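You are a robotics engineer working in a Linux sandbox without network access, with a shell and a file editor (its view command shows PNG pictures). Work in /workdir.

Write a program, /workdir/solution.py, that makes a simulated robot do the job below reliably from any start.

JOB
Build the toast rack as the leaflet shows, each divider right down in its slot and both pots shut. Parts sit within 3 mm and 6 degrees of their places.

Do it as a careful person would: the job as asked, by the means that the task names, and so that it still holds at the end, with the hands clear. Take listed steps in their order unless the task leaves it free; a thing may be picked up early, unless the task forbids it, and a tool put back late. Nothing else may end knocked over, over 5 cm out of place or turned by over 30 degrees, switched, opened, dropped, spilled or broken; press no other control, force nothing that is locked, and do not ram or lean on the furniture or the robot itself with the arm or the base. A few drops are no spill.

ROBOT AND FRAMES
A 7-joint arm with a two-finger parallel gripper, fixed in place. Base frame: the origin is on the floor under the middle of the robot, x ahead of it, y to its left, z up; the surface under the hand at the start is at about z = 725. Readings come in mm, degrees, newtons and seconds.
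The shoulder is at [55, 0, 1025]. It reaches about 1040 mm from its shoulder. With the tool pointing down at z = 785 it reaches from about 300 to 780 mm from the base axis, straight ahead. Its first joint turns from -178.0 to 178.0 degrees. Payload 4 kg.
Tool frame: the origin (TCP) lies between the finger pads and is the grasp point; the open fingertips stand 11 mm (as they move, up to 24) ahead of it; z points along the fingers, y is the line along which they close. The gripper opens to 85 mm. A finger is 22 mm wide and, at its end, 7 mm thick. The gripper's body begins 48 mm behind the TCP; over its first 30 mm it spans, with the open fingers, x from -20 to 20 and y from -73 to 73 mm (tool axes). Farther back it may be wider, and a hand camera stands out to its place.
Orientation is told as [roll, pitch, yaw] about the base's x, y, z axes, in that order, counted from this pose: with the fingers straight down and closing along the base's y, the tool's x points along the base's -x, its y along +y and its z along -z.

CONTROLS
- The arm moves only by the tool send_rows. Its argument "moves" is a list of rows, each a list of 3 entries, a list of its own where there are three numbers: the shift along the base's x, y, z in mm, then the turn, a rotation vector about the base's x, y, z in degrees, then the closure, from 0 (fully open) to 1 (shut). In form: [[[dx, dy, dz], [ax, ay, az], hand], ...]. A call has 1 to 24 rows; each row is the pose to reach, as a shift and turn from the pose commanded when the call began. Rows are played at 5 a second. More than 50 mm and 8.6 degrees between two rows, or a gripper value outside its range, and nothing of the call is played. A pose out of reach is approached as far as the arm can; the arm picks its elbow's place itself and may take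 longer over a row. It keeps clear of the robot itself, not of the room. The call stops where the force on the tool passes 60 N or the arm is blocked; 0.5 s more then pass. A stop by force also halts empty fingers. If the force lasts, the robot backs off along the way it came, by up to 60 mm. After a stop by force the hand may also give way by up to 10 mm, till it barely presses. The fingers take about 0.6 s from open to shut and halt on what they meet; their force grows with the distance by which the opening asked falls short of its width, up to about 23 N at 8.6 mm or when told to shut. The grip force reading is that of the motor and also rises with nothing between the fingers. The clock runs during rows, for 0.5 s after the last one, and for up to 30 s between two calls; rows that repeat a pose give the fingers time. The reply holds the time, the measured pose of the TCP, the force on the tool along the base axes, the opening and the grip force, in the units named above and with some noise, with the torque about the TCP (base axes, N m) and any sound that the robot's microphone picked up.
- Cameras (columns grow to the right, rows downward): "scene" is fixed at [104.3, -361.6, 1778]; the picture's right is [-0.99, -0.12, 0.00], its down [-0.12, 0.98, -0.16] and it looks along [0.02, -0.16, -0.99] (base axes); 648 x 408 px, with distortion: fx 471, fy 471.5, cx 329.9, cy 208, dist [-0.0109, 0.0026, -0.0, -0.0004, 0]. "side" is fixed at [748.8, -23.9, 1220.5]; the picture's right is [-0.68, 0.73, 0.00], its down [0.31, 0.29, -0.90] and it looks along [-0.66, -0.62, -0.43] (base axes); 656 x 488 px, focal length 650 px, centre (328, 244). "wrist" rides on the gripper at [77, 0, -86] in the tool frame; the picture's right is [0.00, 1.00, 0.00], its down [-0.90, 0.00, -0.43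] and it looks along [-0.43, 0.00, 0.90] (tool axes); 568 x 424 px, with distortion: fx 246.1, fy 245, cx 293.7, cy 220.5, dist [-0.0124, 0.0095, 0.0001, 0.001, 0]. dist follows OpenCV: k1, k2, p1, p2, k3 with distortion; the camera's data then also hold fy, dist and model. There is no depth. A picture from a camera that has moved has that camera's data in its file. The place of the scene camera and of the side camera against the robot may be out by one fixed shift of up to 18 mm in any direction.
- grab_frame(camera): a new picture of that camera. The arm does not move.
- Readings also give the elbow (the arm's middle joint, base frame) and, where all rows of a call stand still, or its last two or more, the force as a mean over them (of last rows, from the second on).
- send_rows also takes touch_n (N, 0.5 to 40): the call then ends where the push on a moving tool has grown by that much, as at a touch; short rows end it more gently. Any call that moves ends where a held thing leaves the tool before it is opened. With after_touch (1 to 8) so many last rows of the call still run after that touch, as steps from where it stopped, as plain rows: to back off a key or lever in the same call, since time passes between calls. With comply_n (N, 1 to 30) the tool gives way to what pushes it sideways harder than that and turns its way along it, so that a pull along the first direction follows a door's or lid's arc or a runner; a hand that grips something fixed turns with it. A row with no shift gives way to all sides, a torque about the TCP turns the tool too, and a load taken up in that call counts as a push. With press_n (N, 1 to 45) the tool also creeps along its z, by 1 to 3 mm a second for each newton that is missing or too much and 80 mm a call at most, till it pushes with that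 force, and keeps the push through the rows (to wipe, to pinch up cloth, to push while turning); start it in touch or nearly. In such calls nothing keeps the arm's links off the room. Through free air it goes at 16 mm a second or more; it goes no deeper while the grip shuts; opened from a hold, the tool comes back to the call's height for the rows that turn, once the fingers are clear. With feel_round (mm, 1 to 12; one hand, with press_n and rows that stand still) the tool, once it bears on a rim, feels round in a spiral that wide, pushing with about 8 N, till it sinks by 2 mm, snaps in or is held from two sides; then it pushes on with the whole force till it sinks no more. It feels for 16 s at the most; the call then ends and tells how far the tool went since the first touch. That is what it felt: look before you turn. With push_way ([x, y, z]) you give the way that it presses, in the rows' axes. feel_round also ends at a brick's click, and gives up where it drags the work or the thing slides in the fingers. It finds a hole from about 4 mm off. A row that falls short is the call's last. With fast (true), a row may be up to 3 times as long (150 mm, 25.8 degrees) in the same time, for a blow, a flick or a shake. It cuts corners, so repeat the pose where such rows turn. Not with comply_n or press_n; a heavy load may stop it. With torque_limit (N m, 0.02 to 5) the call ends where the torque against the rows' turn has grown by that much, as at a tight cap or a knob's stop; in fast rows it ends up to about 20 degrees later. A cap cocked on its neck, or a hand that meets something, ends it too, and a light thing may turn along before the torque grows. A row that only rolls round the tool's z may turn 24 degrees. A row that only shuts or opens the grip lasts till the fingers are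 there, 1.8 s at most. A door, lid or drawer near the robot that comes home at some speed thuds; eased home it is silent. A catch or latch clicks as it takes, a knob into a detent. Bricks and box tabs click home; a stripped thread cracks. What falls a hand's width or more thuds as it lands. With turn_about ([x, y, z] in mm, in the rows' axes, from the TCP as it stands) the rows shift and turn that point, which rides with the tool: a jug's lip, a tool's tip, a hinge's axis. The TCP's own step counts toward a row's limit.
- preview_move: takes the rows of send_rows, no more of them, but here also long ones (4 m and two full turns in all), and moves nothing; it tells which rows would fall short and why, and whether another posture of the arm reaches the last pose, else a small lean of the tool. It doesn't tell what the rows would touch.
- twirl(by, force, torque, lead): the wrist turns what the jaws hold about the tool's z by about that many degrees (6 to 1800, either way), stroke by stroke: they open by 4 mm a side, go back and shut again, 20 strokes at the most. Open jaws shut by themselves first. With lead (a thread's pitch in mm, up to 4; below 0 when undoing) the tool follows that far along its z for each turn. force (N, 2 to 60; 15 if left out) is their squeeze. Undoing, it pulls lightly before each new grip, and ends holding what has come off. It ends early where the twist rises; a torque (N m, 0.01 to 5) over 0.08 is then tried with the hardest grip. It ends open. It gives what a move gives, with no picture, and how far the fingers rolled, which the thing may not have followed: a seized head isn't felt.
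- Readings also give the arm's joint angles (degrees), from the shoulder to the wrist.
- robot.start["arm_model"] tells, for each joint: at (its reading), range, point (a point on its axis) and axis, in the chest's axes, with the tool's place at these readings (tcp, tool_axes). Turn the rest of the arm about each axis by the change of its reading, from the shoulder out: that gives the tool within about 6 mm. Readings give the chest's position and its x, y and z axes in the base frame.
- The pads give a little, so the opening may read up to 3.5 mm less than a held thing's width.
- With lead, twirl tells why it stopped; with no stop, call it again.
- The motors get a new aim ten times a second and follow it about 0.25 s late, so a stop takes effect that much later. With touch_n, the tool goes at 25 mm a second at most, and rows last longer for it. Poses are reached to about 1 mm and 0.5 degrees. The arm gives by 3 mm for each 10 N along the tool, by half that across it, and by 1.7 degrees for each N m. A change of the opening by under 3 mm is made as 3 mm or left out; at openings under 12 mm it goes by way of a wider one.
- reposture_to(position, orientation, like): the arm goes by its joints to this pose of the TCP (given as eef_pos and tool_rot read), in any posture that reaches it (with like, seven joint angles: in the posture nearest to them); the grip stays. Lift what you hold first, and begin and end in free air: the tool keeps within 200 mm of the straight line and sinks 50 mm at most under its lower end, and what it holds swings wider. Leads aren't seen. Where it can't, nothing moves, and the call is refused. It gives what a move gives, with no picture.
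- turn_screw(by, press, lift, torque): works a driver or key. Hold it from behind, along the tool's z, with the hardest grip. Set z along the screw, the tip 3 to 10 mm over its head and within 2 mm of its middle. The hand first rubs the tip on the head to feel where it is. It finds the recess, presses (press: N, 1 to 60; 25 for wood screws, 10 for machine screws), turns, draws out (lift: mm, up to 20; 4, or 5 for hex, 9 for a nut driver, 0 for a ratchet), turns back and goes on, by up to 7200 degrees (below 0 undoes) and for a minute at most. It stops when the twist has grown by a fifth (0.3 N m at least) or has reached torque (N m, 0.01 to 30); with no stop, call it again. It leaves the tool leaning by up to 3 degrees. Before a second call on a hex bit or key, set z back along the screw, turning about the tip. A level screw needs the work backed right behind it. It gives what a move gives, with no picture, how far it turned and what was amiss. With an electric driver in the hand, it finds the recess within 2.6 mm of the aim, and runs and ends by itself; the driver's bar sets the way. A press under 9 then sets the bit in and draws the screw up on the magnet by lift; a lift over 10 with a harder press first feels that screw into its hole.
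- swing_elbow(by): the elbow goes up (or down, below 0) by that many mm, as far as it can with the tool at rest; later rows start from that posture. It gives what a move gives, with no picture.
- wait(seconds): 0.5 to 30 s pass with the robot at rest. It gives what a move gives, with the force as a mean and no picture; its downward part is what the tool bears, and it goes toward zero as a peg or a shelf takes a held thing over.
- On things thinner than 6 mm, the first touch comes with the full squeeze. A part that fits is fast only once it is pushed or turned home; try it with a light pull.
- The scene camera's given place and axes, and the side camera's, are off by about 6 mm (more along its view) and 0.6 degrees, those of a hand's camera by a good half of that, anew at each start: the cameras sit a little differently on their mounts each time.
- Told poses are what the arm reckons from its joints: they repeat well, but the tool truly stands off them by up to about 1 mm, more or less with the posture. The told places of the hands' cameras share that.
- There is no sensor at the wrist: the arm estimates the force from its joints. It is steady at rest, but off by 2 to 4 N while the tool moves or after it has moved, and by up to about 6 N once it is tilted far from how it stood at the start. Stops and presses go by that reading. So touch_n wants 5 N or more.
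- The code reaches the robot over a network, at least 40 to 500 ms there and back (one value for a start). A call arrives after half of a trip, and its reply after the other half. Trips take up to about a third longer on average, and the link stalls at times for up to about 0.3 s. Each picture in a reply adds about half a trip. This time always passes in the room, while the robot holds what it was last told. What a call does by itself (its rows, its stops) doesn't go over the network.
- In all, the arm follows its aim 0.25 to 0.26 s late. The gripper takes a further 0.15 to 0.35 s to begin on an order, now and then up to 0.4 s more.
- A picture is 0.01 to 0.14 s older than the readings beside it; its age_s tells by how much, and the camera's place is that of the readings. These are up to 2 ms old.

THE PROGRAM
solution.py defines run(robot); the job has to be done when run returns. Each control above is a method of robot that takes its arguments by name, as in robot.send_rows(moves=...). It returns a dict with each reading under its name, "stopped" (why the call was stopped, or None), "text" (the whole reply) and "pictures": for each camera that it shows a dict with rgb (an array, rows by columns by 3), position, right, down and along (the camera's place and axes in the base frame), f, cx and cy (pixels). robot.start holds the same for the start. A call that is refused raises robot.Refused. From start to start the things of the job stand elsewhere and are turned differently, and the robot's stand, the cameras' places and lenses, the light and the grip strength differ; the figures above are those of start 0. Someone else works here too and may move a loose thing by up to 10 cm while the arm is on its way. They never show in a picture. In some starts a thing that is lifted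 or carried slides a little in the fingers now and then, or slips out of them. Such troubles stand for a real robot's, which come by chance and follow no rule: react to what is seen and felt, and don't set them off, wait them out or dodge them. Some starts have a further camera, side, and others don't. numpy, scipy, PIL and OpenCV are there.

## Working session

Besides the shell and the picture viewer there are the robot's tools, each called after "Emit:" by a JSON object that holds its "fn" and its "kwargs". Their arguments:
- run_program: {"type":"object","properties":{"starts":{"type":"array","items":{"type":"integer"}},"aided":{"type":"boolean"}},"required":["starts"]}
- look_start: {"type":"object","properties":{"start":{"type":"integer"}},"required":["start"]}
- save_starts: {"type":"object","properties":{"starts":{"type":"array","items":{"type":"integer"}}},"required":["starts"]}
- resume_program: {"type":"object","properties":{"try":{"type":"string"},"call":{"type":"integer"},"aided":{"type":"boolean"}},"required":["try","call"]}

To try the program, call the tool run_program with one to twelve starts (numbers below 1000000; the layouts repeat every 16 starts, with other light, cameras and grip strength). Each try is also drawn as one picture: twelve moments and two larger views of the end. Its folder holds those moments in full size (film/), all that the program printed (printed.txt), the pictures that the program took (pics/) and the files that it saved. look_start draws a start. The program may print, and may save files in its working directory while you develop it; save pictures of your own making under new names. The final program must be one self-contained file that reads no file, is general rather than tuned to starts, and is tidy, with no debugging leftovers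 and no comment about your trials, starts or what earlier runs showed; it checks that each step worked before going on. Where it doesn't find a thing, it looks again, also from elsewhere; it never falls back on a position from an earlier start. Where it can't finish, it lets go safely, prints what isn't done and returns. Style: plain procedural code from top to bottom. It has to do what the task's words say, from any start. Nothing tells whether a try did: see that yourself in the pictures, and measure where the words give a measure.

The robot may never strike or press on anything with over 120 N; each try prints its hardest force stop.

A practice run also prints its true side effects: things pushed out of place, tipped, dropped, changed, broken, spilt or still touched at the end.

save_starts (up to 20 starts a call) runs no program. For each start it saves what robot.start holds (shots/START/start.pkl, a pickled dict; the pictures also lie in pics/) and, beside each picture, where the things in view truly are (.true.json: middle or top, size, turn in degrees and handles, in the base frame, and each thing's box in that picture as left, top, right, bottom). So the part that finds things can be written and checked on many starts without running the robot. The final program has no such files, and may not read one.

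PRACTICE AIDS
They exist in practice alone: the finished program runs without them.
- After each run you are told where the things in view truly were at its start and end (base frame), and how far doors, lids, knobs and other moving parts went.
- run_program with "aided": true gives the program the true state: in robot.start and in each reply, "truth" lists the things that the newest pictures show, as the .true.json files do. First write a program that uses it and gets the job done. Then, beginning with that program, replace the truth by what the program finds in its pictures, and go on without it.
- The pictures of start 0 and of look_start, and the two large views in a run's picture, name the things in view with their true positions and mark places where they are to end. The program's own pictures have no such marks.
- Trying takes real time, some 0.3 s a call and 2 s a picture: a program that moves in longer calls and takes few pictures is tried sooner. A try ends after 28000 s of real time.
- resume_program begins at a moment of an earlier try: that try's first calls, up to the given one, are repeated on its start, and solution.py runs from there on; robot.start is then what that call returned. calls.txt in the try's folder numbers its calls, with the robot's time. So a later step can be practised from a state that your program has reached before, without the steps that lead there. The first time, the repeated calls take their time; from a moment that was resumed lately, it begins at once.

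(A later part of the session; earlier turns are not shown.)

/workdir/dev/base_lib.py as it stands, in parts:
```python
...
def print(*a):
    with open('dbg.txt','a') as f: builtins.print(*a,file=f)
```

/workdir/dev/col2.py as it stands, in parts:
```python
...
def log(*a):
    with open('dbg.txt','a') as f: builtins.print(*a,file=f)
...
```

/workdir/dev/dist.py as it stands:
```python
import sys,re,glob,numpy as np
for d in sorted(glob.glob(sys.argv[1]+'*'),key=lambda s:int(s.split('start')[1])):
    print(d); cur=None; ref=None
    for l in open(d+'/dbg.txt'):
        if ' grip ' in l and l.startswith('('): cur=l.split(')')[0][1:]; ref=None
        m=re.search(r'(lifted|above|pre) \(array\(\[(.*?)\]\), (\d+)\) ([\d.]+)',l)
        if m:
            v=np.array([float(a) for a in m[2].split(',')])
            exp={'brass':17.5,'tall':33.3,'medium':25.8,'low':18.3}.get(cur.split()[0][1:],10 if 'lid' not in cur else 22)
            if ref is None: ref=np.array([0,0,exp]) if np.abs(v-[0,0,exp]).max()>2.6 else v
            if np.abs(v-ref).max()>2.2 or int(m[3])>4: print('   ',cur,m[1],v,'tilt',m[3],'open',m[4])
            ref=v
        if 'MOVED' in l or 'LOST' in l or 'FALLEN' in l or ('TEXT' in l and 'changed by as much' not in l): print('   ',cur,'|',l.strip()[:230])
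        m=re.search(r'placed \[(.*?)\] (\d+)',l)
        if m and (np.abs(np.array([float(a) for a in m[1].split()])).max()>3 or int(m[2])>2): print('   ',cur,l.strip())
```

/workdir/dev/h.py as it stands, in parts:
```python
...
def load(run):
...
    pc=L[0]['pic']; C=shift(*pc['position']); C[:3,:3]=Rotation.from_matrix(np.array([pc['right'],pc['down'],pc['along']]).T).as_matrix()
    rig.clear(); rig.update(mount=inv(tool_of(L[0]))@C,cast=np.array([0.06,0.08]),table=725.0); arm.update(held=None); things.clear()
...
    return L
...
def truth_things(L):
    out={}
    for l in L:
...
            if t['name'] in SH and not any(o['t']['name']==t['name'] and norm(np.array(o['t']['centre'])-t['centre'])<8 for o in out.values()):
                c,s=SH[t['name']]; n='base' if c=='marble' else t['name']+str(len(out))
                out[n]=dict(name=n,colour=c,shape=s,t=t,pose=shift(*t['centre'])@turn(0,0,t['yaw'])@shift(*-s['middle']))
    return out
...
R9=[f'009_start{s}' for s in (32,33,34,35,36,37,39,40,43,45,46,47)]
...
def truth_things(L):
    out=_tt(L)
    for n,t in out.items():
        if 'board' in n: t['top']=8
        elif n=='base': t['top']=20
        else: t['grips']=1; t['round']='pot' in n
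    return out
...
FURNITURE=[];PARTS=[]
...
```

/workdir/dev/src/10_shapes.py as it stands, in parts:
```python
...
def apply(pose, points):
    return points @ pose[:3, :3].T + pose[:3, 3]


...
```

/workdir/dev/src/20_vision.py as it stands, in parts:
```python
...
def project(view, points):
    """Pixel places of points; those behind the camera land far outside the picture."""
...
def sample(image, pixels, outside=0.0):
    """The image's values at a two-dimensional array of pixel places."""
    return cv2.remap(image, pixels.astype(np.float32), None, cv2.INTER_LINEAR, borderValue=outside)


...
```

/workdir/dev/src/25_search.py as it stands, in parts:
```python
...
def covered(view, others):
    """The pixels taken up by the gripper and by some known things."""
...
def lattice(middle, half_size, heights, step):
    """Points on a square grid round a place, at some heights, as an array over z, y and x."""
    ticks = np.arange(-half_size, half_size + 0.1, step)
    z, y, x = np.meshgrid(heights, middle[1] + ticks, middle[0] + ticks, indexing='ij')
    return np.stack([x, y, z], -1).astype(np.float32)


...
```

```bash
cd /workdir && cat dev/src/30_motion.py dev/h.py dev/t7.py dev/m.py; cat dev/col2.py
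```

```text
# ---------------------------------------------------------------- moving

def polar(pose):
    """Radius, bearing and height of the TCP, the tool's lean, and its twist from the bearing."""
    x, y, z = pose[:3, 3] - SHOULDER
    bearing = np.degrees(np.arctan2(y, x))
    lean = swing(UP, -pose[:3, 2])
    plumb = turn(*-lean) @ pose @ FINGERS_DOWN
    twist = np.degrees(np.arctan2(plumb[1, 0], plumb[0, 0]))
    return np.array([np.hypot(x, y), bearing, z, lean[0], lean[1], (twist - bearing) % 360])


def from_polar(radius, bearing, height, lean_x, lean_y, twist):
    place = SHOULDER + apply(turn(0, 0, bearing), np.array([radius, 0, height]))
    return shift(*place) @ turn(lean_x, lean_y, 0) @ turn(0, 0, twist + bearing) @ FINGERS_DOWN


def take_reading(reply):
    axes = np.eye(4)
    axes[:3, :3] = Rotation.from_euler('xyz', reply['tool_rot'], degrees=True).as_matrix()
    arm.update(pose=shift(*reply['eef_pos']) @ axes @ FINGERS_DOWN, opening=reply['opening'])
    return reply


def rows_to(poses):
    return [[(pose[:3, 3] - arm['pose'][:3, 3]).tolist(), turn_between(arm['pose'], pose).tolist(),
             arm['closure']] for pose in poses]


def follow(poses, step=40, **options):
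    """Go through the poses on straight lines. False if the arm was stopped or fell short."""
    rows = [arm['pose']]
    for pose in poses:
        start = rows[-1]
        way, twist = pose[:3, 3] - start[:3, 3], turn_between(start, pose)
        count = int(max(norm(way) / step, norm(twist) / 7.5)) + 1
        for share in np.arange(1, count + 1) / count:
            rows.append(turn(*twist * share) @ start)
            rows[-1][:3, 3] = start[:3, 3] + way * share
    for first in range(1, len(rows), 23):
        some = rows[first:first + 23]
        reply = take_reading(arm['robot'].send_rows(moves=rows_to(some + some[-1:]), **options))
        missed = norm(arm['pose'][:3, 3] - some[-1][:3, 3]) > 5 or norm(turn_between(arm['pose'], some[-1])) > 3
        if reply['stopped'] or missed:
            log('   halt', reply['text'].split('\n')[0][:150], reply['eef_pos'], some[-1][:3, 3], reply['contact_force'], reply['joint angles'])  #DBG
            return False
    return True
# offline harness
import glob,pickle,sys,time,builtins,numpy as np,cv2
import os
if os.path.exists("/workdir/pics/a.png"): os.remove("/workdir/pics/a.png")
np.set_printoptions(suppress=True,linewidth=200,precision=2)
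VERB=[0]
def log(*a):
    if VERB[0]: builtins.print(*a)
for f in sorted(glob.glob('/workdir/dev/src/*.py')): exec(compile(open(f).read(),f,'exec'))
def tool_of(l):
    A=np.eye(4); A[:3,:3]=Rotation.from_euler('xyz',l['rot'],degrees=True).as_matrix(); return shift(*l['pos'])@A@FINGERS_DOWN
def load(run):
    L=[l for l in pickle.load(open(f'/workdir/runs/{run}/log.pkl','rb')) if l.get('cam','wrist')=='wrist']
    pc=L[0]['pic']; C=shift(*pc['position']); C[:3,:3]=Rotation.from_matrix(np.array([pc['right'],pc['down'],pc['along']]).T).as_matrix()
    rig.clear(); rig.update(mount=inv(tool_of(L[0]))@C,cast=np.array([0.06,0.08]),table=725.0); arm.update(held=None); things.clear()
    for l in L: l['view']=make_view(l['pic'],tool_of(l),l.get('open',85))
    return L
SH={'brass ring handle':('brass',divider_shape(91.5,True)),'tall walnut divider':('walnut',divider_shape(86.5)),'medium cherry divider':('cherry',divider_shape(71.5)),'low maple divider':('maple',divider_shape(56.5)),
 'yellow butter pot':('yellow',POT),'red jam pot':('red',POT),'yellow pot lid':('yellow',LID),'red pot lid':('red',LID),'toast rack base':('marble',BASE),'pink prep board':('pink',board_shape(HOLDER_SLOTS['pink'])),'purple prep board':('purple',board_shape(HOLDER_SLOTS['purple']))}
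def truth_things(L):
    out={}
    for l in L:
        for t in l.get('truth') or []:
            if t['name'] in SH and not any(o['t']['name']==t['name'] and norm(np.array(o['t']['centre'])-t['centre'])<8 for o in out.values()):
                c,s=SH[t['name']]; n='base' if c=='marble' else t['name']+str(len(out))
                out[n]=dict(name=n,colour=c,shape=s,t=t,pose=shift(*t['centre'])@turn(0,0,t['yaw'])@shift(*-s['middle']))
    return out
def draw(view,items,crop=None,s=1):
    im=cv2.resize(view['picture']['rgb'][:,:,::-1],None,fx=s,fy=s,interpolation=cv2.INTER_CUBIC).copy()
    for th,pose in items:
        if pose is None: continue
        P,_,px,_,o=visible_edges(view,th,pose,blockers(view,th,pose))
        for p,k in zip(px,o): cv2.circle(im,tuple(np.round(((p+0.5)*s-0.5)*16).astype(int)),10 if s<3 else 16,(0,255,0) if k else (255,255,0),-1,cv2.LINE_AA,4)
    if crop is not None:
        c,r=crop; u=(project(view,np.array(c,float))+0.5)*s
        im=cv2.getRectSubPix(im,(r,r),(float(u[0]),float(u[1])))
    return im
def montage(ims,cols,f='/workdir/pics/a.png'):
    ims=list(ims)
    while len(ims)%cols: ims.append(np.zeros_like(ims[0]))
    cv2.imwrite(f,np.vstack([np.hstack(ims[k:k+cols]) for k in range(0,len(ims),cols)]))
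R9=[f'009_start{s}' for s in (32,33,34,35,36,37,39,40,43,45,46,47)]
_tt=truth_things
def truth_things(L):
    out=_tt(L)
    for n,t in out.items():
        if 'board' in n: t['top']=8
        elif n=='base': t['top']=20
        else: t['grips']=1; t['round']='pot' in n
    return out
_tt2=truth_things
FURNITURE=[];PARTS=[]
def truth_things(L):
    out=_tt2(L)
    for n,t in out.items():
        if 'lid' in n: t['rests']=[np.eye(4)]+[turn(0,0,a)@turn(b,0,0) for a in (0,120,240) for b in (25,140)]
        elif 'pot' in n: t['rests']=[np.eye(4)]+[turn(0,0,a)@turn(90,0,0) for a in (0,45,90,135)]
    FURNITURE[:]=[n for n,t in out.items() if 'top' in t]; PARTS[:]=[n for n,t in out.items() if 'top' not in t]
    return out
from h import *
VERB[0]=int(sys.argv[1]); ims=[]; G={}
for run in R9:
    L=load(run); T=truth_things(L); V=[l['view'] for l in L[1:]]; t0=time.time()
    rig['middle']=np.array(T['base']['t']['centre'])+[60,-40,0]; things.update({n:dict(t,pose=None) for n,t in T.items()})
    out=run
    def rep(t):
        if t['pose'] is None: return ' NONE '+t['name']
        e=(inv(T[t['name']]['pose'])@t['pose']); return f" | {norm(e[:2,3]):.1f} {turn_between(np.eye(4),e)[2]:.1f} s{support(t,t['pose'],V[:6])[0]:.2f}"
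    b=things['base']; find_flat(b,V[:6]); out+=rep(b)
    if b["pose"] is None: print(out); continue
    balance_colours(V); calibrate(b,V); out+=rep(b)
    for n,t in things.items():
        if 'board' in n: find_flat(t,V[:6]); out+=rep(t)
    print(out,round(time.time()-t0,1)); out='      '; t0=time.time()
    for n,t in things.items():
        if 'grips' in t and not t['round']: t['pose']=fit(t,T[n]['pose'],V,[2,2,1,1,1,2])
    map_table(V)
    for key in ('butter','jam','yellow pot lid','red pot lid'):
        t=[t for n,t in things.items() if key in n][0]; t['pose'],sh=find_part(t,V)
        out+=f" | {norm(middle_of(t,t['pose'])-t['t']['centre']):.1f} {angle(t['pose'][:3,2],UP):.0f}/{t['t']['tilt']} s{sh:.2f}"
    print(out,round(time.time()-t0,1)); map_table(V)
    H=height_map(known(things),rig['clutter'])-rig['table']; im=cv2.applyColorMap(np.clip(H+30*rig['on_table'],0,255).astype(np.uint8),cv2.COLORMAP_TURBO)
    ims.append(cv2.resize(im[:600,150:1100],None,fx=.45,fy=.45,interpolation=cv2.INTER_AREA)); G[run]=(dict(rig),{n:t['pose'] for n,t in things.items()})
montage(ims,4); pickle.dump(G,open('g9.pkl','wb'))
import cv2,pickle,numpy as np,sys
L=pickle.load(open(sys.argv[1]+'/log.pkl','rb'))
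idx=[int(a) for a in sys.argv[2].split(',')]; cols=int(sys.argv[3]) if len(sys.argv)>3 else 3
ims=[]
for i in idx:
    im=cv2.resize(L[i]['pic']['rgb'][:,:,::-1],(568,424)).copy(); cv2.putText(im,f"{i} {L[i]['tag']}",(5,18),0,0.6,(0,255,0),1); ims.append(im)
while len(ims)%cols: ims.append(np.zeros_like(ims[0]))
cv2.imwrite('pics/a.png',np.vstack([np.hstack(ims[k:k+cols]) for k in range(0,len(ims),cols)]))
SHOULDER=np.array([55,0,1025.]); arm={}
import pickle,builtins
LOG=[]
def log(*a):
    with open('dbg.txt','a') as f: builtins.print(*a,file=f)
def snap(tag):
    l=take_reading(arm['robot'].wait(seconds=0.5)); o=arm['robot'].grab_frame(camera='wrist')
    LOG.append(dict(tag=tag,cam='wrist',pic=o['pictures']['wrist'],pos=l['eef_pos'],rot=l['tool_rot'],open=l['opening'],j=l['joint angles'],truth=o.get('truth')))
def goto(T):
    a,b=polar(arm['pose']),polar(T); n=int(max(abs(a[1]-b[1])/4,abs(a[5]-b[5])/20))+1
    log(arm['robot'].preview_move(moves=rows_to([from_polar(*(a+(b-a)*k/3)) for k in (1,2,3)]))['text'])
    follow([from_polar(*(a+(b-a)*k/n)) for k in range(1,n+1)])
def run(robot):
    arm.update(robot=robot,closure=0.0); take_reading(robot.start)
    LOG.append(dict(tag='start',cam='wrist',pic=robot.start['pictures']['wrist'],pos=robot.start['eef_pos'],rot=robot.start['tool_rot'],open=85,j=0,truth=robot.start['truth']))
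    sc=robot.start['pictures']['scene']; g=np.array(sc['position'])+np.array(sc['along'])*(725-sc['position'][2])/sc['along'][2]
    az=np.degrees(np.arctan2(g[1],g[0]-55))
    pc=robot.start['pictures']['wrist']; C=shift(*pc['position']); C[:3,:3]=np.array([pc['right'],pc['down'],pc['along']]).T; M=inv(arm['pose'])@C
    for r,lean,d in ((410,15,-32),(410,15,0),(410,15,32),(560,33,30),(560,33,0),(560,33,-30)):
        goto(shift(*SHOULDER)@turn(0,0,az+d)@shift(r,0,25)@turn(0,-lean,0)@turn(0,0,180)@FINGERS_DOWN); snap('survey')
    b=[t for t in robot.start['truth'] if t['name']=='toast rack base'][0]; c=np.array(b['centre'])+[0,0,10]; az=np.degrees(np.arctan2(c[1],c[0]-55))
    for tw,lean in ((300,12),(180,5),(60,12)):
        T=turn(0,0,az+tw)@turn(0,-lean,0)@FINGERS_DOWN; eye=(T@M)[:3,3]; ray=(T@M)[:3,:3]@unit(np.array([0,-0.33,1]))
        goto(shift(*(c-ray*270-eye))@T); snap('base')
    pickle.dump(LOG,open('log.pkl','wb'))
```

View /workdir/start0/pics/000_scene.png

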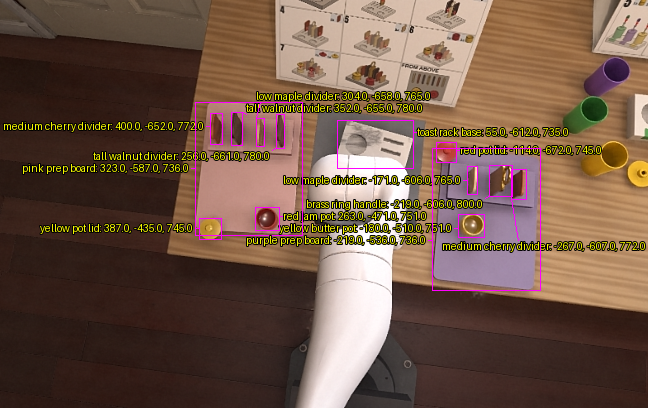

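```bash
cd /workdir && python dev/m.py runs/009_start40 0,1,2,3,4,5,6,7,8 3; cat dev/aided.py; cat runs/009_start40/dbg.txt | head -8; ls runs/009_start40 runs/007_start0; cat shots/0/pics/000_scene.true.json | head -60
```

```text
SH=np.array([55,0,1025.])
def az(p): return np.degrees(np.arctan2(p[1],p[0]-55))
def wind(yaw,p): return (yaw-az(p))%360+az(p)
def reach(p,R): return np.linalg.norm(np.array(p)-309.5*R[:,2]-SH)
def ori(yaw,lean=0): return Rz(yaw)@Ry(-lean)@R0
def path(pts,g=None,step=40,**kw):
    # pts: (p,yaw,lean)
    g=S['g'] if g is None else g
    cur=(S['p'],S['yaw'],S['lean']); poses=[]
    for p,yaw,lean in pts:
        p=np.array(p,float); yaw=wind(yaw,p)
        n=int(max(1,np.ceil(np.linalg.norm(p-cur[0])/step),np.ceil(np.hypot(yaw-cur[1],lean-cur[2])/7.5)))
        for k in range(1,n+1):
            f=k/n; q=cur[0]+(p-cur[0])*f; R=ori(cur[1]+(yaw-cur[1])*f,cur[2]+(lean-cur[2])*f)
            while reach(q,R)>726: q=q-np.r_[q[:2]-SH[:2],0]*0.002
            poses.append((q,R))
        cur=(p,yaw,lean)
    poses.append(poses[-1])
    while poses:
        rows=[[(q-S['p']).tolist(),Rot.from_matrix(R@S['R'].T).as_rotvec(degrees=True).tolist(),g] for q,R in poses[:22]]
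        tgt=poses[:22][-1]; poses=poses[22:]
        o=S['r'].send_rows(moves=rows,**kw); sync(o); S['g']=g
        extra=[l for l in o['text'].split('\n') if l.split(':')[0] not in ('t','eef_pos','tool_rot','contact_force','mean force','ft_torque','opening','finger_force','joint angles','elbow','chest position','chest axes',"joints allow a turn about the tool's z of")]
        if extra: print('   TEXT',o['t'],extra,o['eef_pos'],o['opening'],o['contact_force'])
        if o['stopped']: break
        if np.linalg.norm(S['p']-tgt[0])>4: print('   SHORT',S['p'],tgt[0],o['joint angles'])
    if not o['stopped']: S['yaw'],S['lean']=cur[1],cur[2]
    else:
        M=S['R']@R0; y,l,_=Rot.from_matrix(M).as_euler('ZYX',degrees=True); S['yaw']=wind(y,S['p']); S['lean']=-l
    return o
W={}
def look(tag,cams=('scene','wrist')):
    for cam in cams:
        snap(tag,cam)
        for t in LOG[-1]['truth']:
            same=[k for k in W if k[0]==t['name']]
            if len(same)<(2 if 'divider' in t['name'] else 1) and all(np.linalg.norm(np.array(W[k]['centre'])-t['centre'])>5 for k in same) and tag=='first': W[(t['name'],len(same))]=t; continue
            if not same: continue
            ts=[u for u in LOG[-1]['truth'] if u['name']==t['name']]
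            k=same[ts.index(t)] if len(ts)==len(same) else min(same,key=lambda k:np.linalg.norm(np.array(W[k]['centre'])-t['centre']))
            if k!=S.get('held') and (np.linalg.norm(np.array(W[k]['centre'])-t['centre'])>2.5): print('   MOVED',S['last']['t'],k,W[k]['centre'],W[k]['yaw'],'->',t['centre'],t['yaw'],t['tilt'])
            W[k]=t
def inhand(k): return np.round(S['R'].T@(np.array(W[k]['centre'])-S['p']),1),W[k]['tilt']
def job(k,up,slot,side,open0,open1):
    S['held']=None
    for _ in range(2):
        t=W[k]; c=np.array(t['centre'])+[0,0,up]
        yaws=[t['yaw'],t['yaw']+180] if slot[2]==0 else [az(c)+90,az(c)+270,az(c)+20]
        best=None
        for lean in (0,6,12,18,24):
            for y in yaws:
                if best is None and reach(c+[0,0,50],ori(y,lean))<724: best=(y,lean)
        y,lean=best
        path([([*S['p'][:2],930],S['yaw'],S['lean']),([*c[:2],930],y,lean)],g=open0); look('over',('wrist',))
        if np.linalg.norm(np.array(W[k]['centre'])+[0,0,up]-c)<2: break
    if W[k]['tilt']>30: print('   FALLEN',k); return
    path([(c+[0,0,40],y,lean),(c,y,lean)],step=25); grip(1.0); S['held']=k
    print(k,'grip',S['last']['opening'],lean,S['last']['contact_force'])
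    o=path([(c+[0,0,25],y,lean),([*c[:2],930],y,lean)],step=25); look('lifted',('wrist',)); print('   lifted',inhand(k),S['last']['opening'])
    for _ in range(2):
        if S['last']['opening']<5: print('   LOST'); look('lost'); return
        b=W[('toast rack base',0)]; Rb=Rz(b['yaw']); tgt=np.array(b['centre'])+Rb@np.array([slot[0],slot[1],0]); tgt[2]=slot[3]
        y=b['yaw']+side
        path([([*tgt[:2],950],y,lean)]); look('above',('wrist',)); print('   above',inhand(k),S['last']['opening'])
        if W[('toast rack base',0)]==b or W[('toast rack base',0)]['centre']==b['centre']: break
    if S['last']['opening']<5: print('   LOST'); look('lost'); return
    off=np.array(W[k]['centre'])-S['p']
    if np.linalg.norm(off-[0,0,-up])<2: off=np.array([0,0,-up])
    p=tgt-off
    path([(p+[0,0,18],y,lean)],step=25); look('pre',('wrist',)); print('   pre',inhand(k),S['last']['opening'],S['last']['contact_force'])
    if S['last']['opening']<5: print('   LOST'); look('lost'); return
    o=path([(p+[0,0,-4],y,lean)],step=3,touch_n=7); print('   down',o['stopped'],np.round(S['p']-p,1),o['contact_force'])
    look('down',('wrist',)); print('   ',np.round(np.array(W[k]['centre'])-tgt,1),W[k]['tilt'])
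    grip(open1); path([(S['p']+[0,0,100],y,lean)]); look('after',('wrist',)); print('   placed',np.round(np.array(W[k]['centre'])-tgt,1),W[k]['tilt'],W[k]['yaw'])
def run(robot):
  try:
    init(robot); S['lean']=0; S['yaw']=wind(0,S['p'])
    for t in robot.start['truth']: W[(t['name'],len([k for k in W if k[0]==t['name']]))]=t
    job(('brass ring handle',0),76.5-63+4,(0,36.5,0,733.5+63.2),0,0.1,0.15)
    for n,H,x in (('tall walnut divider',86.5,25),('medium cherry divider',71.5,50),('low maple divider',56.5,75)):
        for i in (1,0):
            job((n,i),H/2-15+5,((x if i else -x),36.5,0,733.5+H/2),180 if i else 0,0.1,0.15)
    job(('yellow butter pot',0),10,(-45,-42.2,1,737+18),90,0.15,0.3)
    job(('red jam pot',0),10,(45,-42.2,1,737+18),90,0.15,0.3)
    job(('yellow pot lid',0),22,(-45,-42.2,1,737+36-5+12.5),90,0.55,0.6)
    job(('red pot lid',0),22,(45,-42.2,1,737+36-5+12.5),90,0.55,0.6)
  finally:
    pickle.dump(LOG,open('log.pkl','wb'))
every row is in reach
every row is in reach
every row is in reach
every row is in reach
every row is in reach
every row is in reach
every row is in reach
every row is in reach
runs/007_start0:
calls.txt
dbg.txt
film
film.png
log.pkl
pics
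printed.txt
solution.py

runs/009_start40:
calls.txt
dbg.txt
film
film.png
log.pkl
pics
printed.txt
solution.py
{"time_s": 0.0, "things": [{"name": "toast rack base", "centre": [55.0, -612.0, 735.0], "size": [190.0, 155.0, 20.0], "yaw": 80.0, "tilt": 0, "foot_top_z": [725.0, 745.0], "box": [337, 120, 413, 168]}, {"name": "brass ring handle", "centre": [-219.0, -606.0, 800.0], "size": [6.0, 58.0, 126.0], "yaw": -180.0, "tilt": 0, "foot_top_z": [736.0, 863.0], "box": [489, 165, 512, 196]}, {"name": "tall walnut divider", "centre": [352.0, -655.0, 780.0], "size": [6.0, 58.0, 86.0], "yaw": -176.0, "tilt": 0, "foot_top_z": [736.0, 823.0], "box": [231, 112, 242, 145]}, {"name": "tall walnut divider", "centre": [256.0, -661.0, 780.0], "size": [6.0, 58.0, 86.0], "yaw": -176.0, "tilt": 0, "foot_top_z": [736.0, 823.0], "box": [276, 114, 284, 148]}, {"name": "medium cherry divider", "centre": [400.0, -652.0, 772.0], "size": [6.0, 58.0, 71.0], "yaw": -176.0, "tilt": 0, "foot_top_z": [736.0, 808.0], "box": [210, 113, 222, 144]}, {"name": "medium cherry divider", "centre": [-267.0, -607.0, 772.0], "size": [6.0, 58.0, 71.0], "yaw": -180.0, "tilt": 0, "foot_top_z": [736.0, 808.0], "box": [511, 169, 526, 199]}, {"name": "low maple divider", "centre": [304.0, -658.0, 765.0], "size": [6.0, 58.0, 56.0], "yaw": -176.0, "tilt": 0, "foot_top_z": [736.0, 793.0], "box": [256, 118, 264, 146]}, {"name": "low maple divider", "centre": [-171.0, -606.0, 765.0], "size": [6.0, 58.0, 56.0], "yaw": -180.0, "tilt": 0, "foot_top_z": [736.0, 793.0], "box": [467, 166, 477, 194]}, {"name": "yellow butter pot", "centre": [-180.0, -510.0, 751.0], "size": [46.0, 46.0, 36.0], "yaw": -49.0, "tilt": 0, "foot_top_z": [733.0, 769.0], "box": [458, 214, 484, 237]}, {"name": "yellow pot lid", "centre": [387.0, -435.0, 745.0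], "size": [47.0, 47.0, 25.0], "yaw": -26.0, "tilt": 0, "foot_top_z": [733.0, 758.0], "box": [199, 218, 221, 239]}, {"name": "red jam pot", "centre": [263.0, -471.0, 751.0], "size": [46.0, 46.0, 36.0], "yaw": 157.0, "tilt": 0, "foot_top_z": [733.0, 769.0], "box": [255, 207, 279, 230]}, {"name": "red pot lid", "centre": [-114.0, -672.0, 745.0], "size": [47.0, 47.0, 25.0], "yaw": 165.0, "tilt": 0, "foot_top_z": [733.0, 758.0], "box": [436, 142, 456, 162]}, {"name": "pink prep board", "centre": [323.0, -587.0, 736.0], "size": [220.0, 300.0, 23.0], "yaw": -176.0, "tilt": 0, "foot_top_z": [725.0, 748.0], "box": [195, 102, 302, 235]}, {"name": "purple prep board", "centre": [-219.0, -536.0, 736.0], "size": [220.0, 300.0, 23.0], "yaw": -180.0, "tilt": 0, "foot_top_z": [725.0, 748.0], "box": [432, 148, 540, 290]}]}
```

View /workdir/pics/a.png

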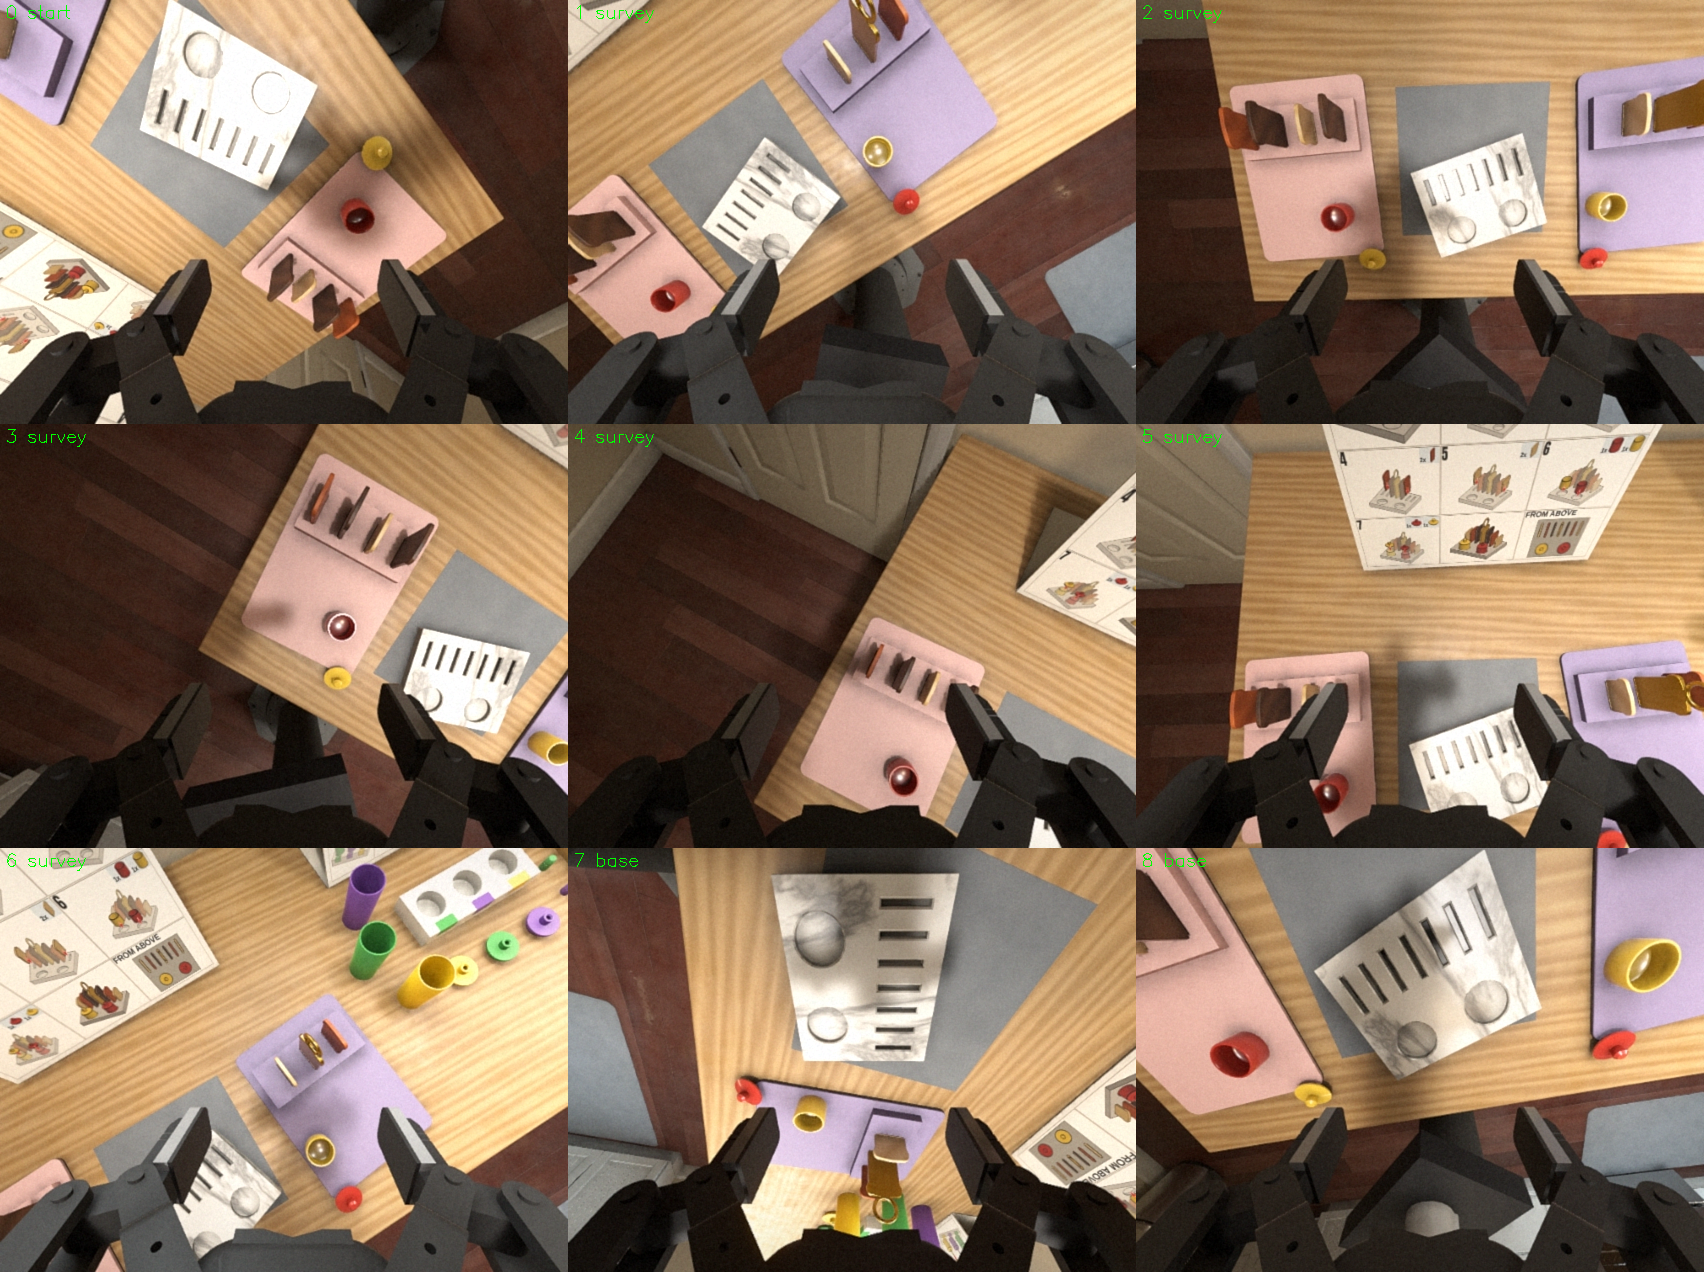

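```bash
cd /workdir && df -h . | tail -1; rm dev/g9.pkl; ls runs/009_start40/pics | head -4; cat runs/009_start40/calls.txt | head -8; grep -h -E "lifted|above|pre |LOST|FALLEN" runs/007_start*/dbg.txt | awk '{print}' | head -0; python dev/dist.py 2>&1 | head -50; cat > dev/t9.py <<'E'
from h import *
for run in R9:
    L=load(run); T=truth_things(L); V=[l['view'] for l in L[1:]]; things.update(T)
    out=[]
    for n in FURNITURE:
        t=things[n]; P=apply(t['pose'],lattice((0,-40 if t['top']==8 else 0),60,[t['top']],5)[0])
        tt=np.concatenate([sample(v['tint'],project(v,P),(np.nan,np.nan))[sample(covered(v,[]),project(v,P),1)==0] for v in V[:6]])
        out.append((t['colour'],np.nanmedian(tt,0)))
    d=dict(out); print(run,d['marble'],d['pink']-d['marble'],d['purple']-d['marble'])
E
cd dev && python t9.py
```

```text
/dev/vda        252G  3.1G   79G   4% /
000_scene.json
000_scene.png
000_side.json
000_side.png
1 0.1 s preview_move
2 5.1 s send_rows
3 6.2 s wait
4 6.4 s grab_frame
5 6.6 s preview_move
6 9.1 s send_rows
7 10.3 s wait
8 10.4 s grab_frame
Traceback (most recent call last):
  File "/workdir/dev/dist.py", line 2, in <module>
    for d in sorted(glob.glob(sys.argv[1]+'*'),key=lambda s:int(s.split('start')[1])):
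                              ~~~~~~~~^^^
IndexError: list index out of range
009_start32 [0.01 0.06] [0.2  0.02] [ 0.07 -0.22]
009_start33 [-0.    0.03] [0.22 0.02] [ 0.05 -0.24]
009_start34 [0.02 0.01] [0.2  0.03] [ 0.07 -0.21]
009_start35 [0.08 0.08] [0.2  0.02] [ 0.07 -0.23]
009_start36 [ 0.   -0.01] [0.2  0.01] [ 0.07 -0.23]
009_start37 [0.05 0.11] [0.21 0.03] [ 0.07 -0.25]
009_start39 [0.01 0.06] [0.21 0.05] [ 0.1  -0.19]
009_start40 [0.02 0.05] [0.22 0.03] [ 0.1  -0.19]
009_start43 [0.02 0.01] [0.19 0.02] [ 0.05 -0.25]
009_start45 [0.08 0.12] [0.19 0.02] [ 0.06 -0.24]
009_start46 [ 0.03 -0.  ] [0.18 0.  ] [ 0.07 -0.23]
009_start47 [0.03 0.06] [0.19 0.01] [ 0.12 -0.19]
```

```bash
cd /workdir && python dev/dist.py runs/007_start 2>&1 | cut -c1-220 | head -50; grep -h -A3 -B3 LOST runs/007_start*/dbg.txt | cut -c1-200 | head -40
```

```text
runs/007_start0
    'tall walnut divider', 1 above [ 0.9 -0.4 29.2] tilt 0 open 57.1
    'tall walnut divider', 0 | TEXT 66.6 ['stopped in row 6: the held thing left the tool; the commanded pose is now the measured one'] [345.2, -640.7, 931.0] 0.0 [0.3, -0.2, 0.4]
    'tall walnut divider', 0 lifted [ 49.4 -82.5 185.3] tilt 109 open 0.0
    'tall walnut divider', 0 | LOST
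    'medium cherry divider', 0 lifted [ 8.1 -0.  24.6] tilt 0 open 57.1
    'medium cherry divider', 0 | MOVED 118.6 ('brass ring handle', 0) [19.0, -606.0, 797.0] 80.0 -> [17.0, -617.0, 797.0] 80.0 11
    'medium cherry divider', 0 pre [-5.2 -0.3 25. ] tilt 11 open 57.5
    'medium cherry divider', 0 | MOVED 121.0 ('brass ring handle', 0) [17.0, -617.0, 797.0] 80.0 -> [17.0, -614.0, 797.0] 80.0 8
    'medium cherry divider', 0 | MOVED 125.5 ('brass ring handle', 0) [17.0, -614.0, 797.0] 80.0 -> [19.0, -602.0, 797.0] 80.0 4
    'medium cherry divider', 0 | MOVED 125.5 ('tall walnut divider', 1) [23.0, -582.0, 777.0] -99.0 -> [23.0, -579.0, 777.0] -100.0 4
    'medium cherry divider', 0 placed [10.6 63.9 10.8] 15 -100.0
    'low maple divider', 0 lifted [ 0.1  0.2 19. ] tilt 5 open 57.1
    'low maple divider', 0 above [ 0.8 -0.2 19.4] tilt 5 open 57.1
    'low maple divider', 0 pre [-0.3 -0.5 19.5] tilt 5 open 57.1
    'yellow butter pot', 0 lifted [  4.1  18.3 169.1] tilt 90 open 0.0
    'yellow butter pot', 0 | LOST
    'red jam pot', 0 lifted [-0.1 -0.1 30.2] tilt 1 open 45.9
    'yellow pot lid', 0 placed [  0.3  -0.4 -32.5] 0 109.0
runs/007_start1
    'tall walnut divider', 1 above [-0.7 -0.8 28. ] tilt 0 open 57.4
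    'tall walnut divider', 1 pre [-0.8 -0.7 22.2] tilt 1 open 56.7
    'tall walnut divider', 0 lifted [-1.1  0.4 29.2] tilt 0 open 57.4
    'low maple divider', 1 placed [-1.2  3.3  5.2] 14 12.0
    'yellow butter pot', 0 lifted [-0.5  0.  10.1] tilt 15 open 45.6
    'yellow butter pot', 0 above [-0.6 -0.3 10.2] tilt 15 open 45.6
    'yellow butter pot', 0 pre [-1.1  0.8  9.6] tilt 15 open 45.6
    'yellow butter pot', 0 placed [-0.2 -0.6  3. ] 12 140.0
    'yellow pot lid', 0 | MOVED 250.2 ('yellow butter pot', 0) [123.0, -516.0, 758.0] 140.0 -> [124.0, -516.0, 754.0] 140.0 0
runs/007_start2
    'medium cherry divider', 1 lifted [ 5.2 -0.4 26.1] tilt 0 open 57.3
    'yellow pot lid', 0 lifted [ 4.4 -0.9 24.1] tilt 5 open 16.0
runs/007_start3
    'medium cherry divider', 1 above [-1.3  0.3 16.3] tilt 0 open 56.8
    'yellow butter pot', 0 lifted [ 0.6 -0.4 17.3] tilt 2 open 46.1
runs/007_start4
    'brass ring handle', 0 | TEXT 12.6 ['stopped in row 6: the held thing left the tool; the commanded pose is now the measured one'] [-260.5, -583.3, 929.3] 43.3 [-0.3, -0.1, 0.4]
    'brass ring handle', 0 lifted [ -0.6 -85.1 164.7] tilt 105 open 43.3
    'brass ring handle', 0 above [-293.4 -181.7  185.6] tilt 105 open 0.0
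    'brass ring handle', 0 | LOST
runs/007_start5
    'tall walnut divider', 0 lifted [ 7.2 -0.  33. ] tilt 0 open 57.1
    'medium cherry divider', 0 lifted [ 9.1  0.5 23.1] tilt 0 open 57.1
runs/007_start6
    'medium cherry divider', 1 lifted [ 3.5 -0.  24.9] tilt 1 open 57.1
runs/007_start7
runs/007_start8
    'low maple divider', 1 placed [-3.5  2.4  4.2] 9 63.0
    'red pot lid', 0 lifted [ 4.7 -1.4 21.6] tilt 3 open 15.9
runs/007_start9
('tall walnut divider', 0) grip 57.1 6 [0.3, 0.9, 1.0]
   TEXT 66.6 ['stopped in row 6: the held thing left the tool; the commanded pose is now the measured one'] [345.2, -640.7, 931.0] 0.0 [0.3, -0.2, 0.4]
   lifted (array([ 49.4, -82.5, 185.3]), 109) 0.0
   LOST
('medium cherry divider', 1) grip 57.1 0 [0.9, 0.4, -0.7]
   lifted (array([-0.3,  0. , 24.9]), 1) 57.1
   above (array([-0.5,  0.1, 24.5]), 0) 57.1
--
('yellow butter pot', 0) grip 0.0 0 [-0.9, -4.6, 9.9]
   SHORT [-179.7 -504.6  924.9] [-180. -510.  930.] [-112.6, 39.6, 5.5, 71.9, -3.7, 69.2, -86.9]
   lifted (array([  4.1,  18.3, 169.1]), 90) 0.0
   LOST
('red jam pot', 0) grip 45.9 0 [0.0, -0.3, 0.4]
   lifted (array([-0.1, -0.1, 30.2]), 1) 45.9
   above (array([ 0.6,  0.8, 29.8]), 1) 45.9
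--
   SHORT [ 366.1 -451.1  764.5] [ 365. -449.  761.] [-52.9, 49.5, 5.5, 85.9, -6.2, 44.1, -84.6]
('red jam pot', 0) grip 0.0 0 [-1.0, 0.1, 4.8]
   lifted (array([ -3.2, -36.2, 172.4]), 90) 0.0
   LOST
('yellow pot lid', 0) grip 15.6 0 [0.9, -0.6, 1.1]
   lifted (array([-0.3, -0.3, 22.9]), 0) 15.6
   above (array([ 0.2,  0.5, 22.6]), 1) 15.6
--
   TEXT 12.6 ['stopped in row 6: the held thing left the tool; the commanded pose is now the measured one'] [-260.5, -583.3, 929.3] 43.3 [-0.3, -0.1, 0.4]
   lifted (array([ -0.6, -85.1, 164.7]), 105) 43.3
   above (array([-293.4, -181.7,  185.6]), 105) 0.0
   LOST
('tall walnut divider', 1) grip 57.1 0 [-0.5, 1.5, 0.0]
   lifted (array([-0.9,  0.2, 33.2]), 0) 57.1
   above (array([-0.6, -0.5, 33.2]), 0) 57.1
```

```bash
cd /workdir && cat > dev/t10.py <<'E'
import pickle,numpy as np,cv2
ims=[]
for run,name in (('007_start0','yellow butter pot'),('007_start9','red jam pot')):
    L=pickle.load(open(f'/workdir/runs/{run}/log.pkl','rb'))
    last=None
    for i,l in enumerate(L):
        for t in l.get('truth') or []:
            if t['name']==name:
                k=(tuple(t['centre']),t['tilt'])
                if k!=last:
                    print(run,i,l['tag'],l['pos'],k)
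                    if t['tilt']==90 and last[1]<90:
                        print('  before',L[i-1]['tag'],L[i-1]['pos'],L[i-1]['rot'],[u['centre'] for u in L[i-1]['truth'] if u['name']==name]); ims+=[L[i-1]['pic']['rgb'],l['pic']['rgb']]
                last=k
cv2.imwrite('/workdir/pics/a.png',np.vstack([np.hstack(ims[:2]),np.hstack(ims[2:4])])[:,:,::-1])
E
python dev/t10.py; grep -B6 -A2 "grip 0.0" runs/007_start9/dbg.txt runs/007_start0/dbg.txt | cut -c1-200
```

```text
007_start0 0 over [-218.9, -605.5, 929.7] ((-180.0, -510.0, 751.0), 0)
007_start0 41 lifted [-179.7, -504.6, 924.9] ((-175.0, -485.0, 756.0), 90)
  before over [-180.0, -509.6, 929.2] [-0.1, -0.2, -24.9] [[-180.0, -510.0, 751.0]]
007_start9 0 over [-273.9, -551.5, 930.2] ((232.0, -371.0, 751.0), 0)
007_start9 7 lifted [206.1, -515.2, 930.0] ((233.0, -370.0, 751.0), 0)
007_start9 25 lifted [350.8, -514.8, 930.1] ((232.0, -370.0, 751.0), 0)
007_start9 49 lifted [231.8, -369.7, 929.9] ((232.0, -369.0, 920.0), 0)
007_start9 50 above [-18.4, -398.4, 950.1] ((-18.0, -398.0, 940.0), 0)
007_start9 51 pre [-18.3, -397.4, 782.7] ((-19.0, -397.0, 773.0), 0)
007_start9 52 down [-18.0, -398.1, 767.0] ((-18.0, -398.0, 757.0), 0)
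007_start9 53 after [-18.8, -398.5, 867.0] ((-18.0, -398.0, 754.0), 0)
007_start9 64 down [-18.8, -398.9, 801.1] ((-18.0, -398.0, 754.0), 1)
007_start9 65 after [-18.7, -398.3, 898.9] ((-18.0, -398.0, 754.0), 0)
runs/007_start0/dbg.txt-   above (array([ 0.8, -0.2, 19.4]), 5) 57.1
runs/007_start0/dbg.txt-   pre (array([-0.3, -0.5, 19.5]), 5) 57.1 [-1.2, 0.5, 0.1]
runs/007_start0/dbg.txt-   TEXT 170.7 ["stopped in row 6: the force on the tool changed by as much as was asked; the commanded pose now lies on the row's line, as far along as the tool got"] [5.8, -67
runs/007_start0/dbg.txt-   down stopped in row 6: the force on the tool changed by as much as was asked; the commanded pose now lies on the row's line, as far along as the tool got [-0.2 -0.3 11.6] [-
runs/007_start0/dbg.txt-    [-0.  -0.5 11.2] 5
runs/007_start0/dbg.txt-   placed [-0.  -0.5  0.2] 0 81.0
runs/007_start0/dbg.txt:('yellow butter pot', 0) grip 0.0 0 [-0.9, -4.6, 9.9]
runs/007_start0/dbg.txt-   SHORT [-179.7 -504.6  924.9] [-180. -510.  930.] [-112.6, 39.6, 5.5, 71.9, -3.7, 69.2, -86.9]
runs/007_start0/dbg.txt-   lifted (array([  4.1,  18.3, 169.1]), 90) 0.0Traceback (most recent call last):
  File "/workdir/dev/t10.py", line 15, in <module>
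    cv2.imwrite('/workdir/pics/a.png',np.vstack([np.hstack(ims[:2]),np.hstack(ims[2:4])])[:,:,::-1])
                                                                    ~~~~~~~~~^^^^^^^^^^
    return _nx.concatenate(arrs, 1, dtype=dtype, casting=casting)
           ~~~~~~~~~~~~~~~^^^^^^^^^^^^^^^^^^^^^^^^^^^^^^^^^^^^^^^
ValueError: need at least one array to concatenate
```

View /workdir/pics/a.png

```text
The path /workdir/pics/a.png does not exist. Please provide a valid path.
```

```bash
cd /workdir && grep -B4 -A2 "grip 0.0" runs/007_start1[01]/dbg.txt runs/006*/dbg.txt | cut -c1-200; cat > dev/t10.py <<'E'
import pickle,numpy as np,cv2,glob
for d in sorted(glob.glob('/workdir/runs/007*')):
    L=pickle.load(open(d+'/log.pkl','rb'))
    for name in ('yellow butter pot','red jam pot'):
      last=None
      for i,l in enumerate(L):
        for t in l.get('truth') or []:
            if t['name']==name:
                k=(tuple(t['centre']),t['tilt'])
                if last and last[1]<8 and k[1]>10: print(d,name,i,l['tag'],l['pos'],last,k,L[i-1]['pos'],L[i-1]['rot'])
                last=k
E
python dev/t10.py; awk '$2>165 && $2<200' runs/007_start0/calls.txt
```

```text
runs/007_start11/dbg.txt-   down stopped in row 8: the force on the tool changed by as much as was asked; the commanded pose now lies on the row's line, as far along as the tool got [-0.5 -0.2  6.1] [
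runs/007_start11/dbg.txt-    [-0.1 -0.1  6. ] 7
runs/007_start11/dbg.txt-   placed [-0.1 -0.1 -1. ] 0 -150.0
runs/007_start11/dbg.txt-   SHORT [ 366.1 -451.1  764.5] [ 365. -449.  761.] [-52.9, 49.5, 5.5, 85.9, -6.2, 44.1, -84.6]
runs/007_start11/dbg.txt:('red jam pot', 0) grip 0.0 0 [-1.0, 0.1, 4.8]
runs/007_start11/dbg.txt-   lifted (array([ -3.2, -36.2, 172.4]), 90) 0.0
runs/007_start11/dbg.txt-   LOST
/workdir/runs/007_start0 yellow butter pot 41 lifted [-179.7, -504.6, 924.9] ((-180.0, -510.0, 751.0), 0) ((-175.0, -485.0, 756.0), 90) [-180.0, -509.6, 929.2] [-0.1, -0.2, -24.9]
/workdir/runs/007_start11 red jam pot 49 lifted [364.9, -448.4, 928.6] ((365.0, -449.0, 751.0), 0) ((387.0, -476.0, 756.0), 90) [364.4, -448.7, 929.8] [0.1, 0.0, 34.7]
94 165.5 s send_rows
95 165.8 s grab_frame
96 168.3 s send_rows
97 168.6 s grab_frame
98 170.7 s send_rows
99 171.0 s grab_frame
100 172.8 s send_rows
101 174.5 s send_rows
102 174.7 s grab_frame
103 178.9 s send_rows
104 179.1 s grab_frame
105 182.4 s send_rows
106 184.4 s send_rows
107 186.7 s send_rows
108 187.0 s grab_frame
109 187.5 s grab_frame
110 187.9 s grab_frame
111 191.6 s send_rows
112 191.9 s grab_frame
113 194.6 s send_rows
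114 196.9 s send_rows
115 199.3 s send_rows
116 199.5 s grab_framegrep: runs/006*/dbg.txt: No such file or directory
```

```bash
cd /workdir && cat > solution.py <<'E'
import numpy as np
def run(robot):
    o=robot.wait(seconds=0.5)
    for k in range(9):
        p=robot.grab_frame(camera='wrist')
        print(o['t'],o['eef_pos'],o['opening'],o['contact_force'],[(t['centre'],t['tilt']) for t in p['truth'] if 'butter' in t['name']])
        o=robot.send_rows(moves=[[[0,0,-20],[0,0,0],0.15]])
E
```

```text
(no output)
```

Emit:
{"fn": "resume_program", "kwargs": {"try": "007_start0", "call": 104, "aided": true}}

```text
start 0: the program ran to its end; ended at 194 s after 19 calls; force stops 0; side effects: rack butter is still touched; rack butter does not stay where it was left; picture: runs/010_start0/film.png
truly, at the start (base frame, mm): toast rack base middle [55.0, -612.0, 735.0], turned 80.0 degrees; brass ring handle middle [-219.0, -606.0, 800.0], turned -180.0 degrees; tall walnut divider middle [352.0, -655.0, 780.0], turned -176.0 degrees; tall walnut divider middle [256.0, -661.0, 780.0], turned -176.0 degrees; medium cherry divider middle [400.0, -652.0, 772.0], turned -176.0 degrees; medium cherry divider middle [-267.0, -607.0, 772.0], turned -180.0 degrees; low maple divider middle [304.0, -658.0, 765.0], turned -176.0 degrees; low maple divider middle [-171.0, -606.0, 765.0], turned -180.0 degrees; yellow butter pot middle [-180.0, -510.0, 751.0], turned -49.0 degrees; yellow pot lid middle [387.0, -435.0, 745.0], turned -26.0 degrees; red jam pot middle [263.0, -471.0, 751.0], turned 157.0 degrees; red pot lid middle [-114.0, -672.0, 745.0], turned 165.0 degrees; pink prep board middle [323.0, -587.0, 736.0], turned -176.0 degrees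; purple prep board middle [-219.0, -536.0, 736.0], turned -180.0 degrees
truly, at the end (base frame, mm): toast rack base middle [55.0, -612.0, 735.0], turned 80.0 degrees; brass ring handle middle [19.0, -602.0, 797.0], turned 80.0 degrees; tall walnut divider middle [321.0, -725.0, 741.0], turned 94.0 degrees; tall walnut divider middle [23.0, -579.0, 777.0], turned -100.0 degrees; medium cherry divider middle [20.0, -591.0, 780.0], turned -100.0 degrees; medium cherry divider middle [27.0, -557.0, 769.0], turned -99.0 degrees; low maple divider middle [6.0, -680.0, 762.0], turned 81.0 degrees; low maple divider middle [31.0, -532.0, 762.0], turned -100.0 degrees; yellow butter pot middle [-166.0, -457.0, 759.0], turned -43.0 degrees; yellow pot lid middle [387.0, -434.0, 745.0], turned -26.0 degrees; red jam pot middle [263.0, -469.0, 751.0], turned 157.0 degrees; red pot lid middle [-114.0, -671.0, 745.0], turned 165.0 degrees; purple prep board middle [-220.0, -536.0, 736.0], turned -180.0 degrees; yellow beaker middle [-450.0, -685.0, 769.0], turned 180.0 degrees; green beaker middle [-405.0, -780.0, 769.0], turned -180.0 degrees; yellow beaker lid middle [-555.0, -675.0, 735.0], turned 180.0 degrees
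180.6 [-180.2, -509.7, 928.8] 72.1 [0.4, 0.0, -0.1] [([-180.0, -510.0, 751.0], 0)]
181.9 [-180.3, -509.7, 909.0] 72.1 [-1.3, -0.4, 0.2] [([-180.0, -510.0, 751.0], 0)]
183.4 [-180.3, -509.6, 889.3] 72.1 [0.4, 0.8, 0.6] [([-180.0, -510.0, 751.0], 0)]
184.8 [-180.5, -509.5, 869.2] 72.1 [0.0, 0.4, -0.6] [([-180.0, -510.0, 751.0], 0)]
186.3 [-180.4, -509.8, 849.5] 72.1 [-0.2, 0.0, 0.8] [([-180.0, -510.0, 751.0], 0)]
187.7 [-180.4, -509.8, 829.1] 72.1 [0.4, -0.4, 0.6] [([-162.0, -447.0, 751.0], 0)]
189.1 [-179.8, -510.1, 809.3] 72.1 [-0.2, 1.2, 1.0] [([-162.0, -446.0, 751.0], 0)]
190.5 [-180.6, -509.9, 789.9] 72.1 [-0.7, 2.0, 0.9] [([-162.0, -446.0, 751.0], 0)]
191.9 [-180.4, -511.8, 776.8] 74.5 [0.1, -0.5, 12.8] [([-163.0, -451.0, 756.0], 16)]
```

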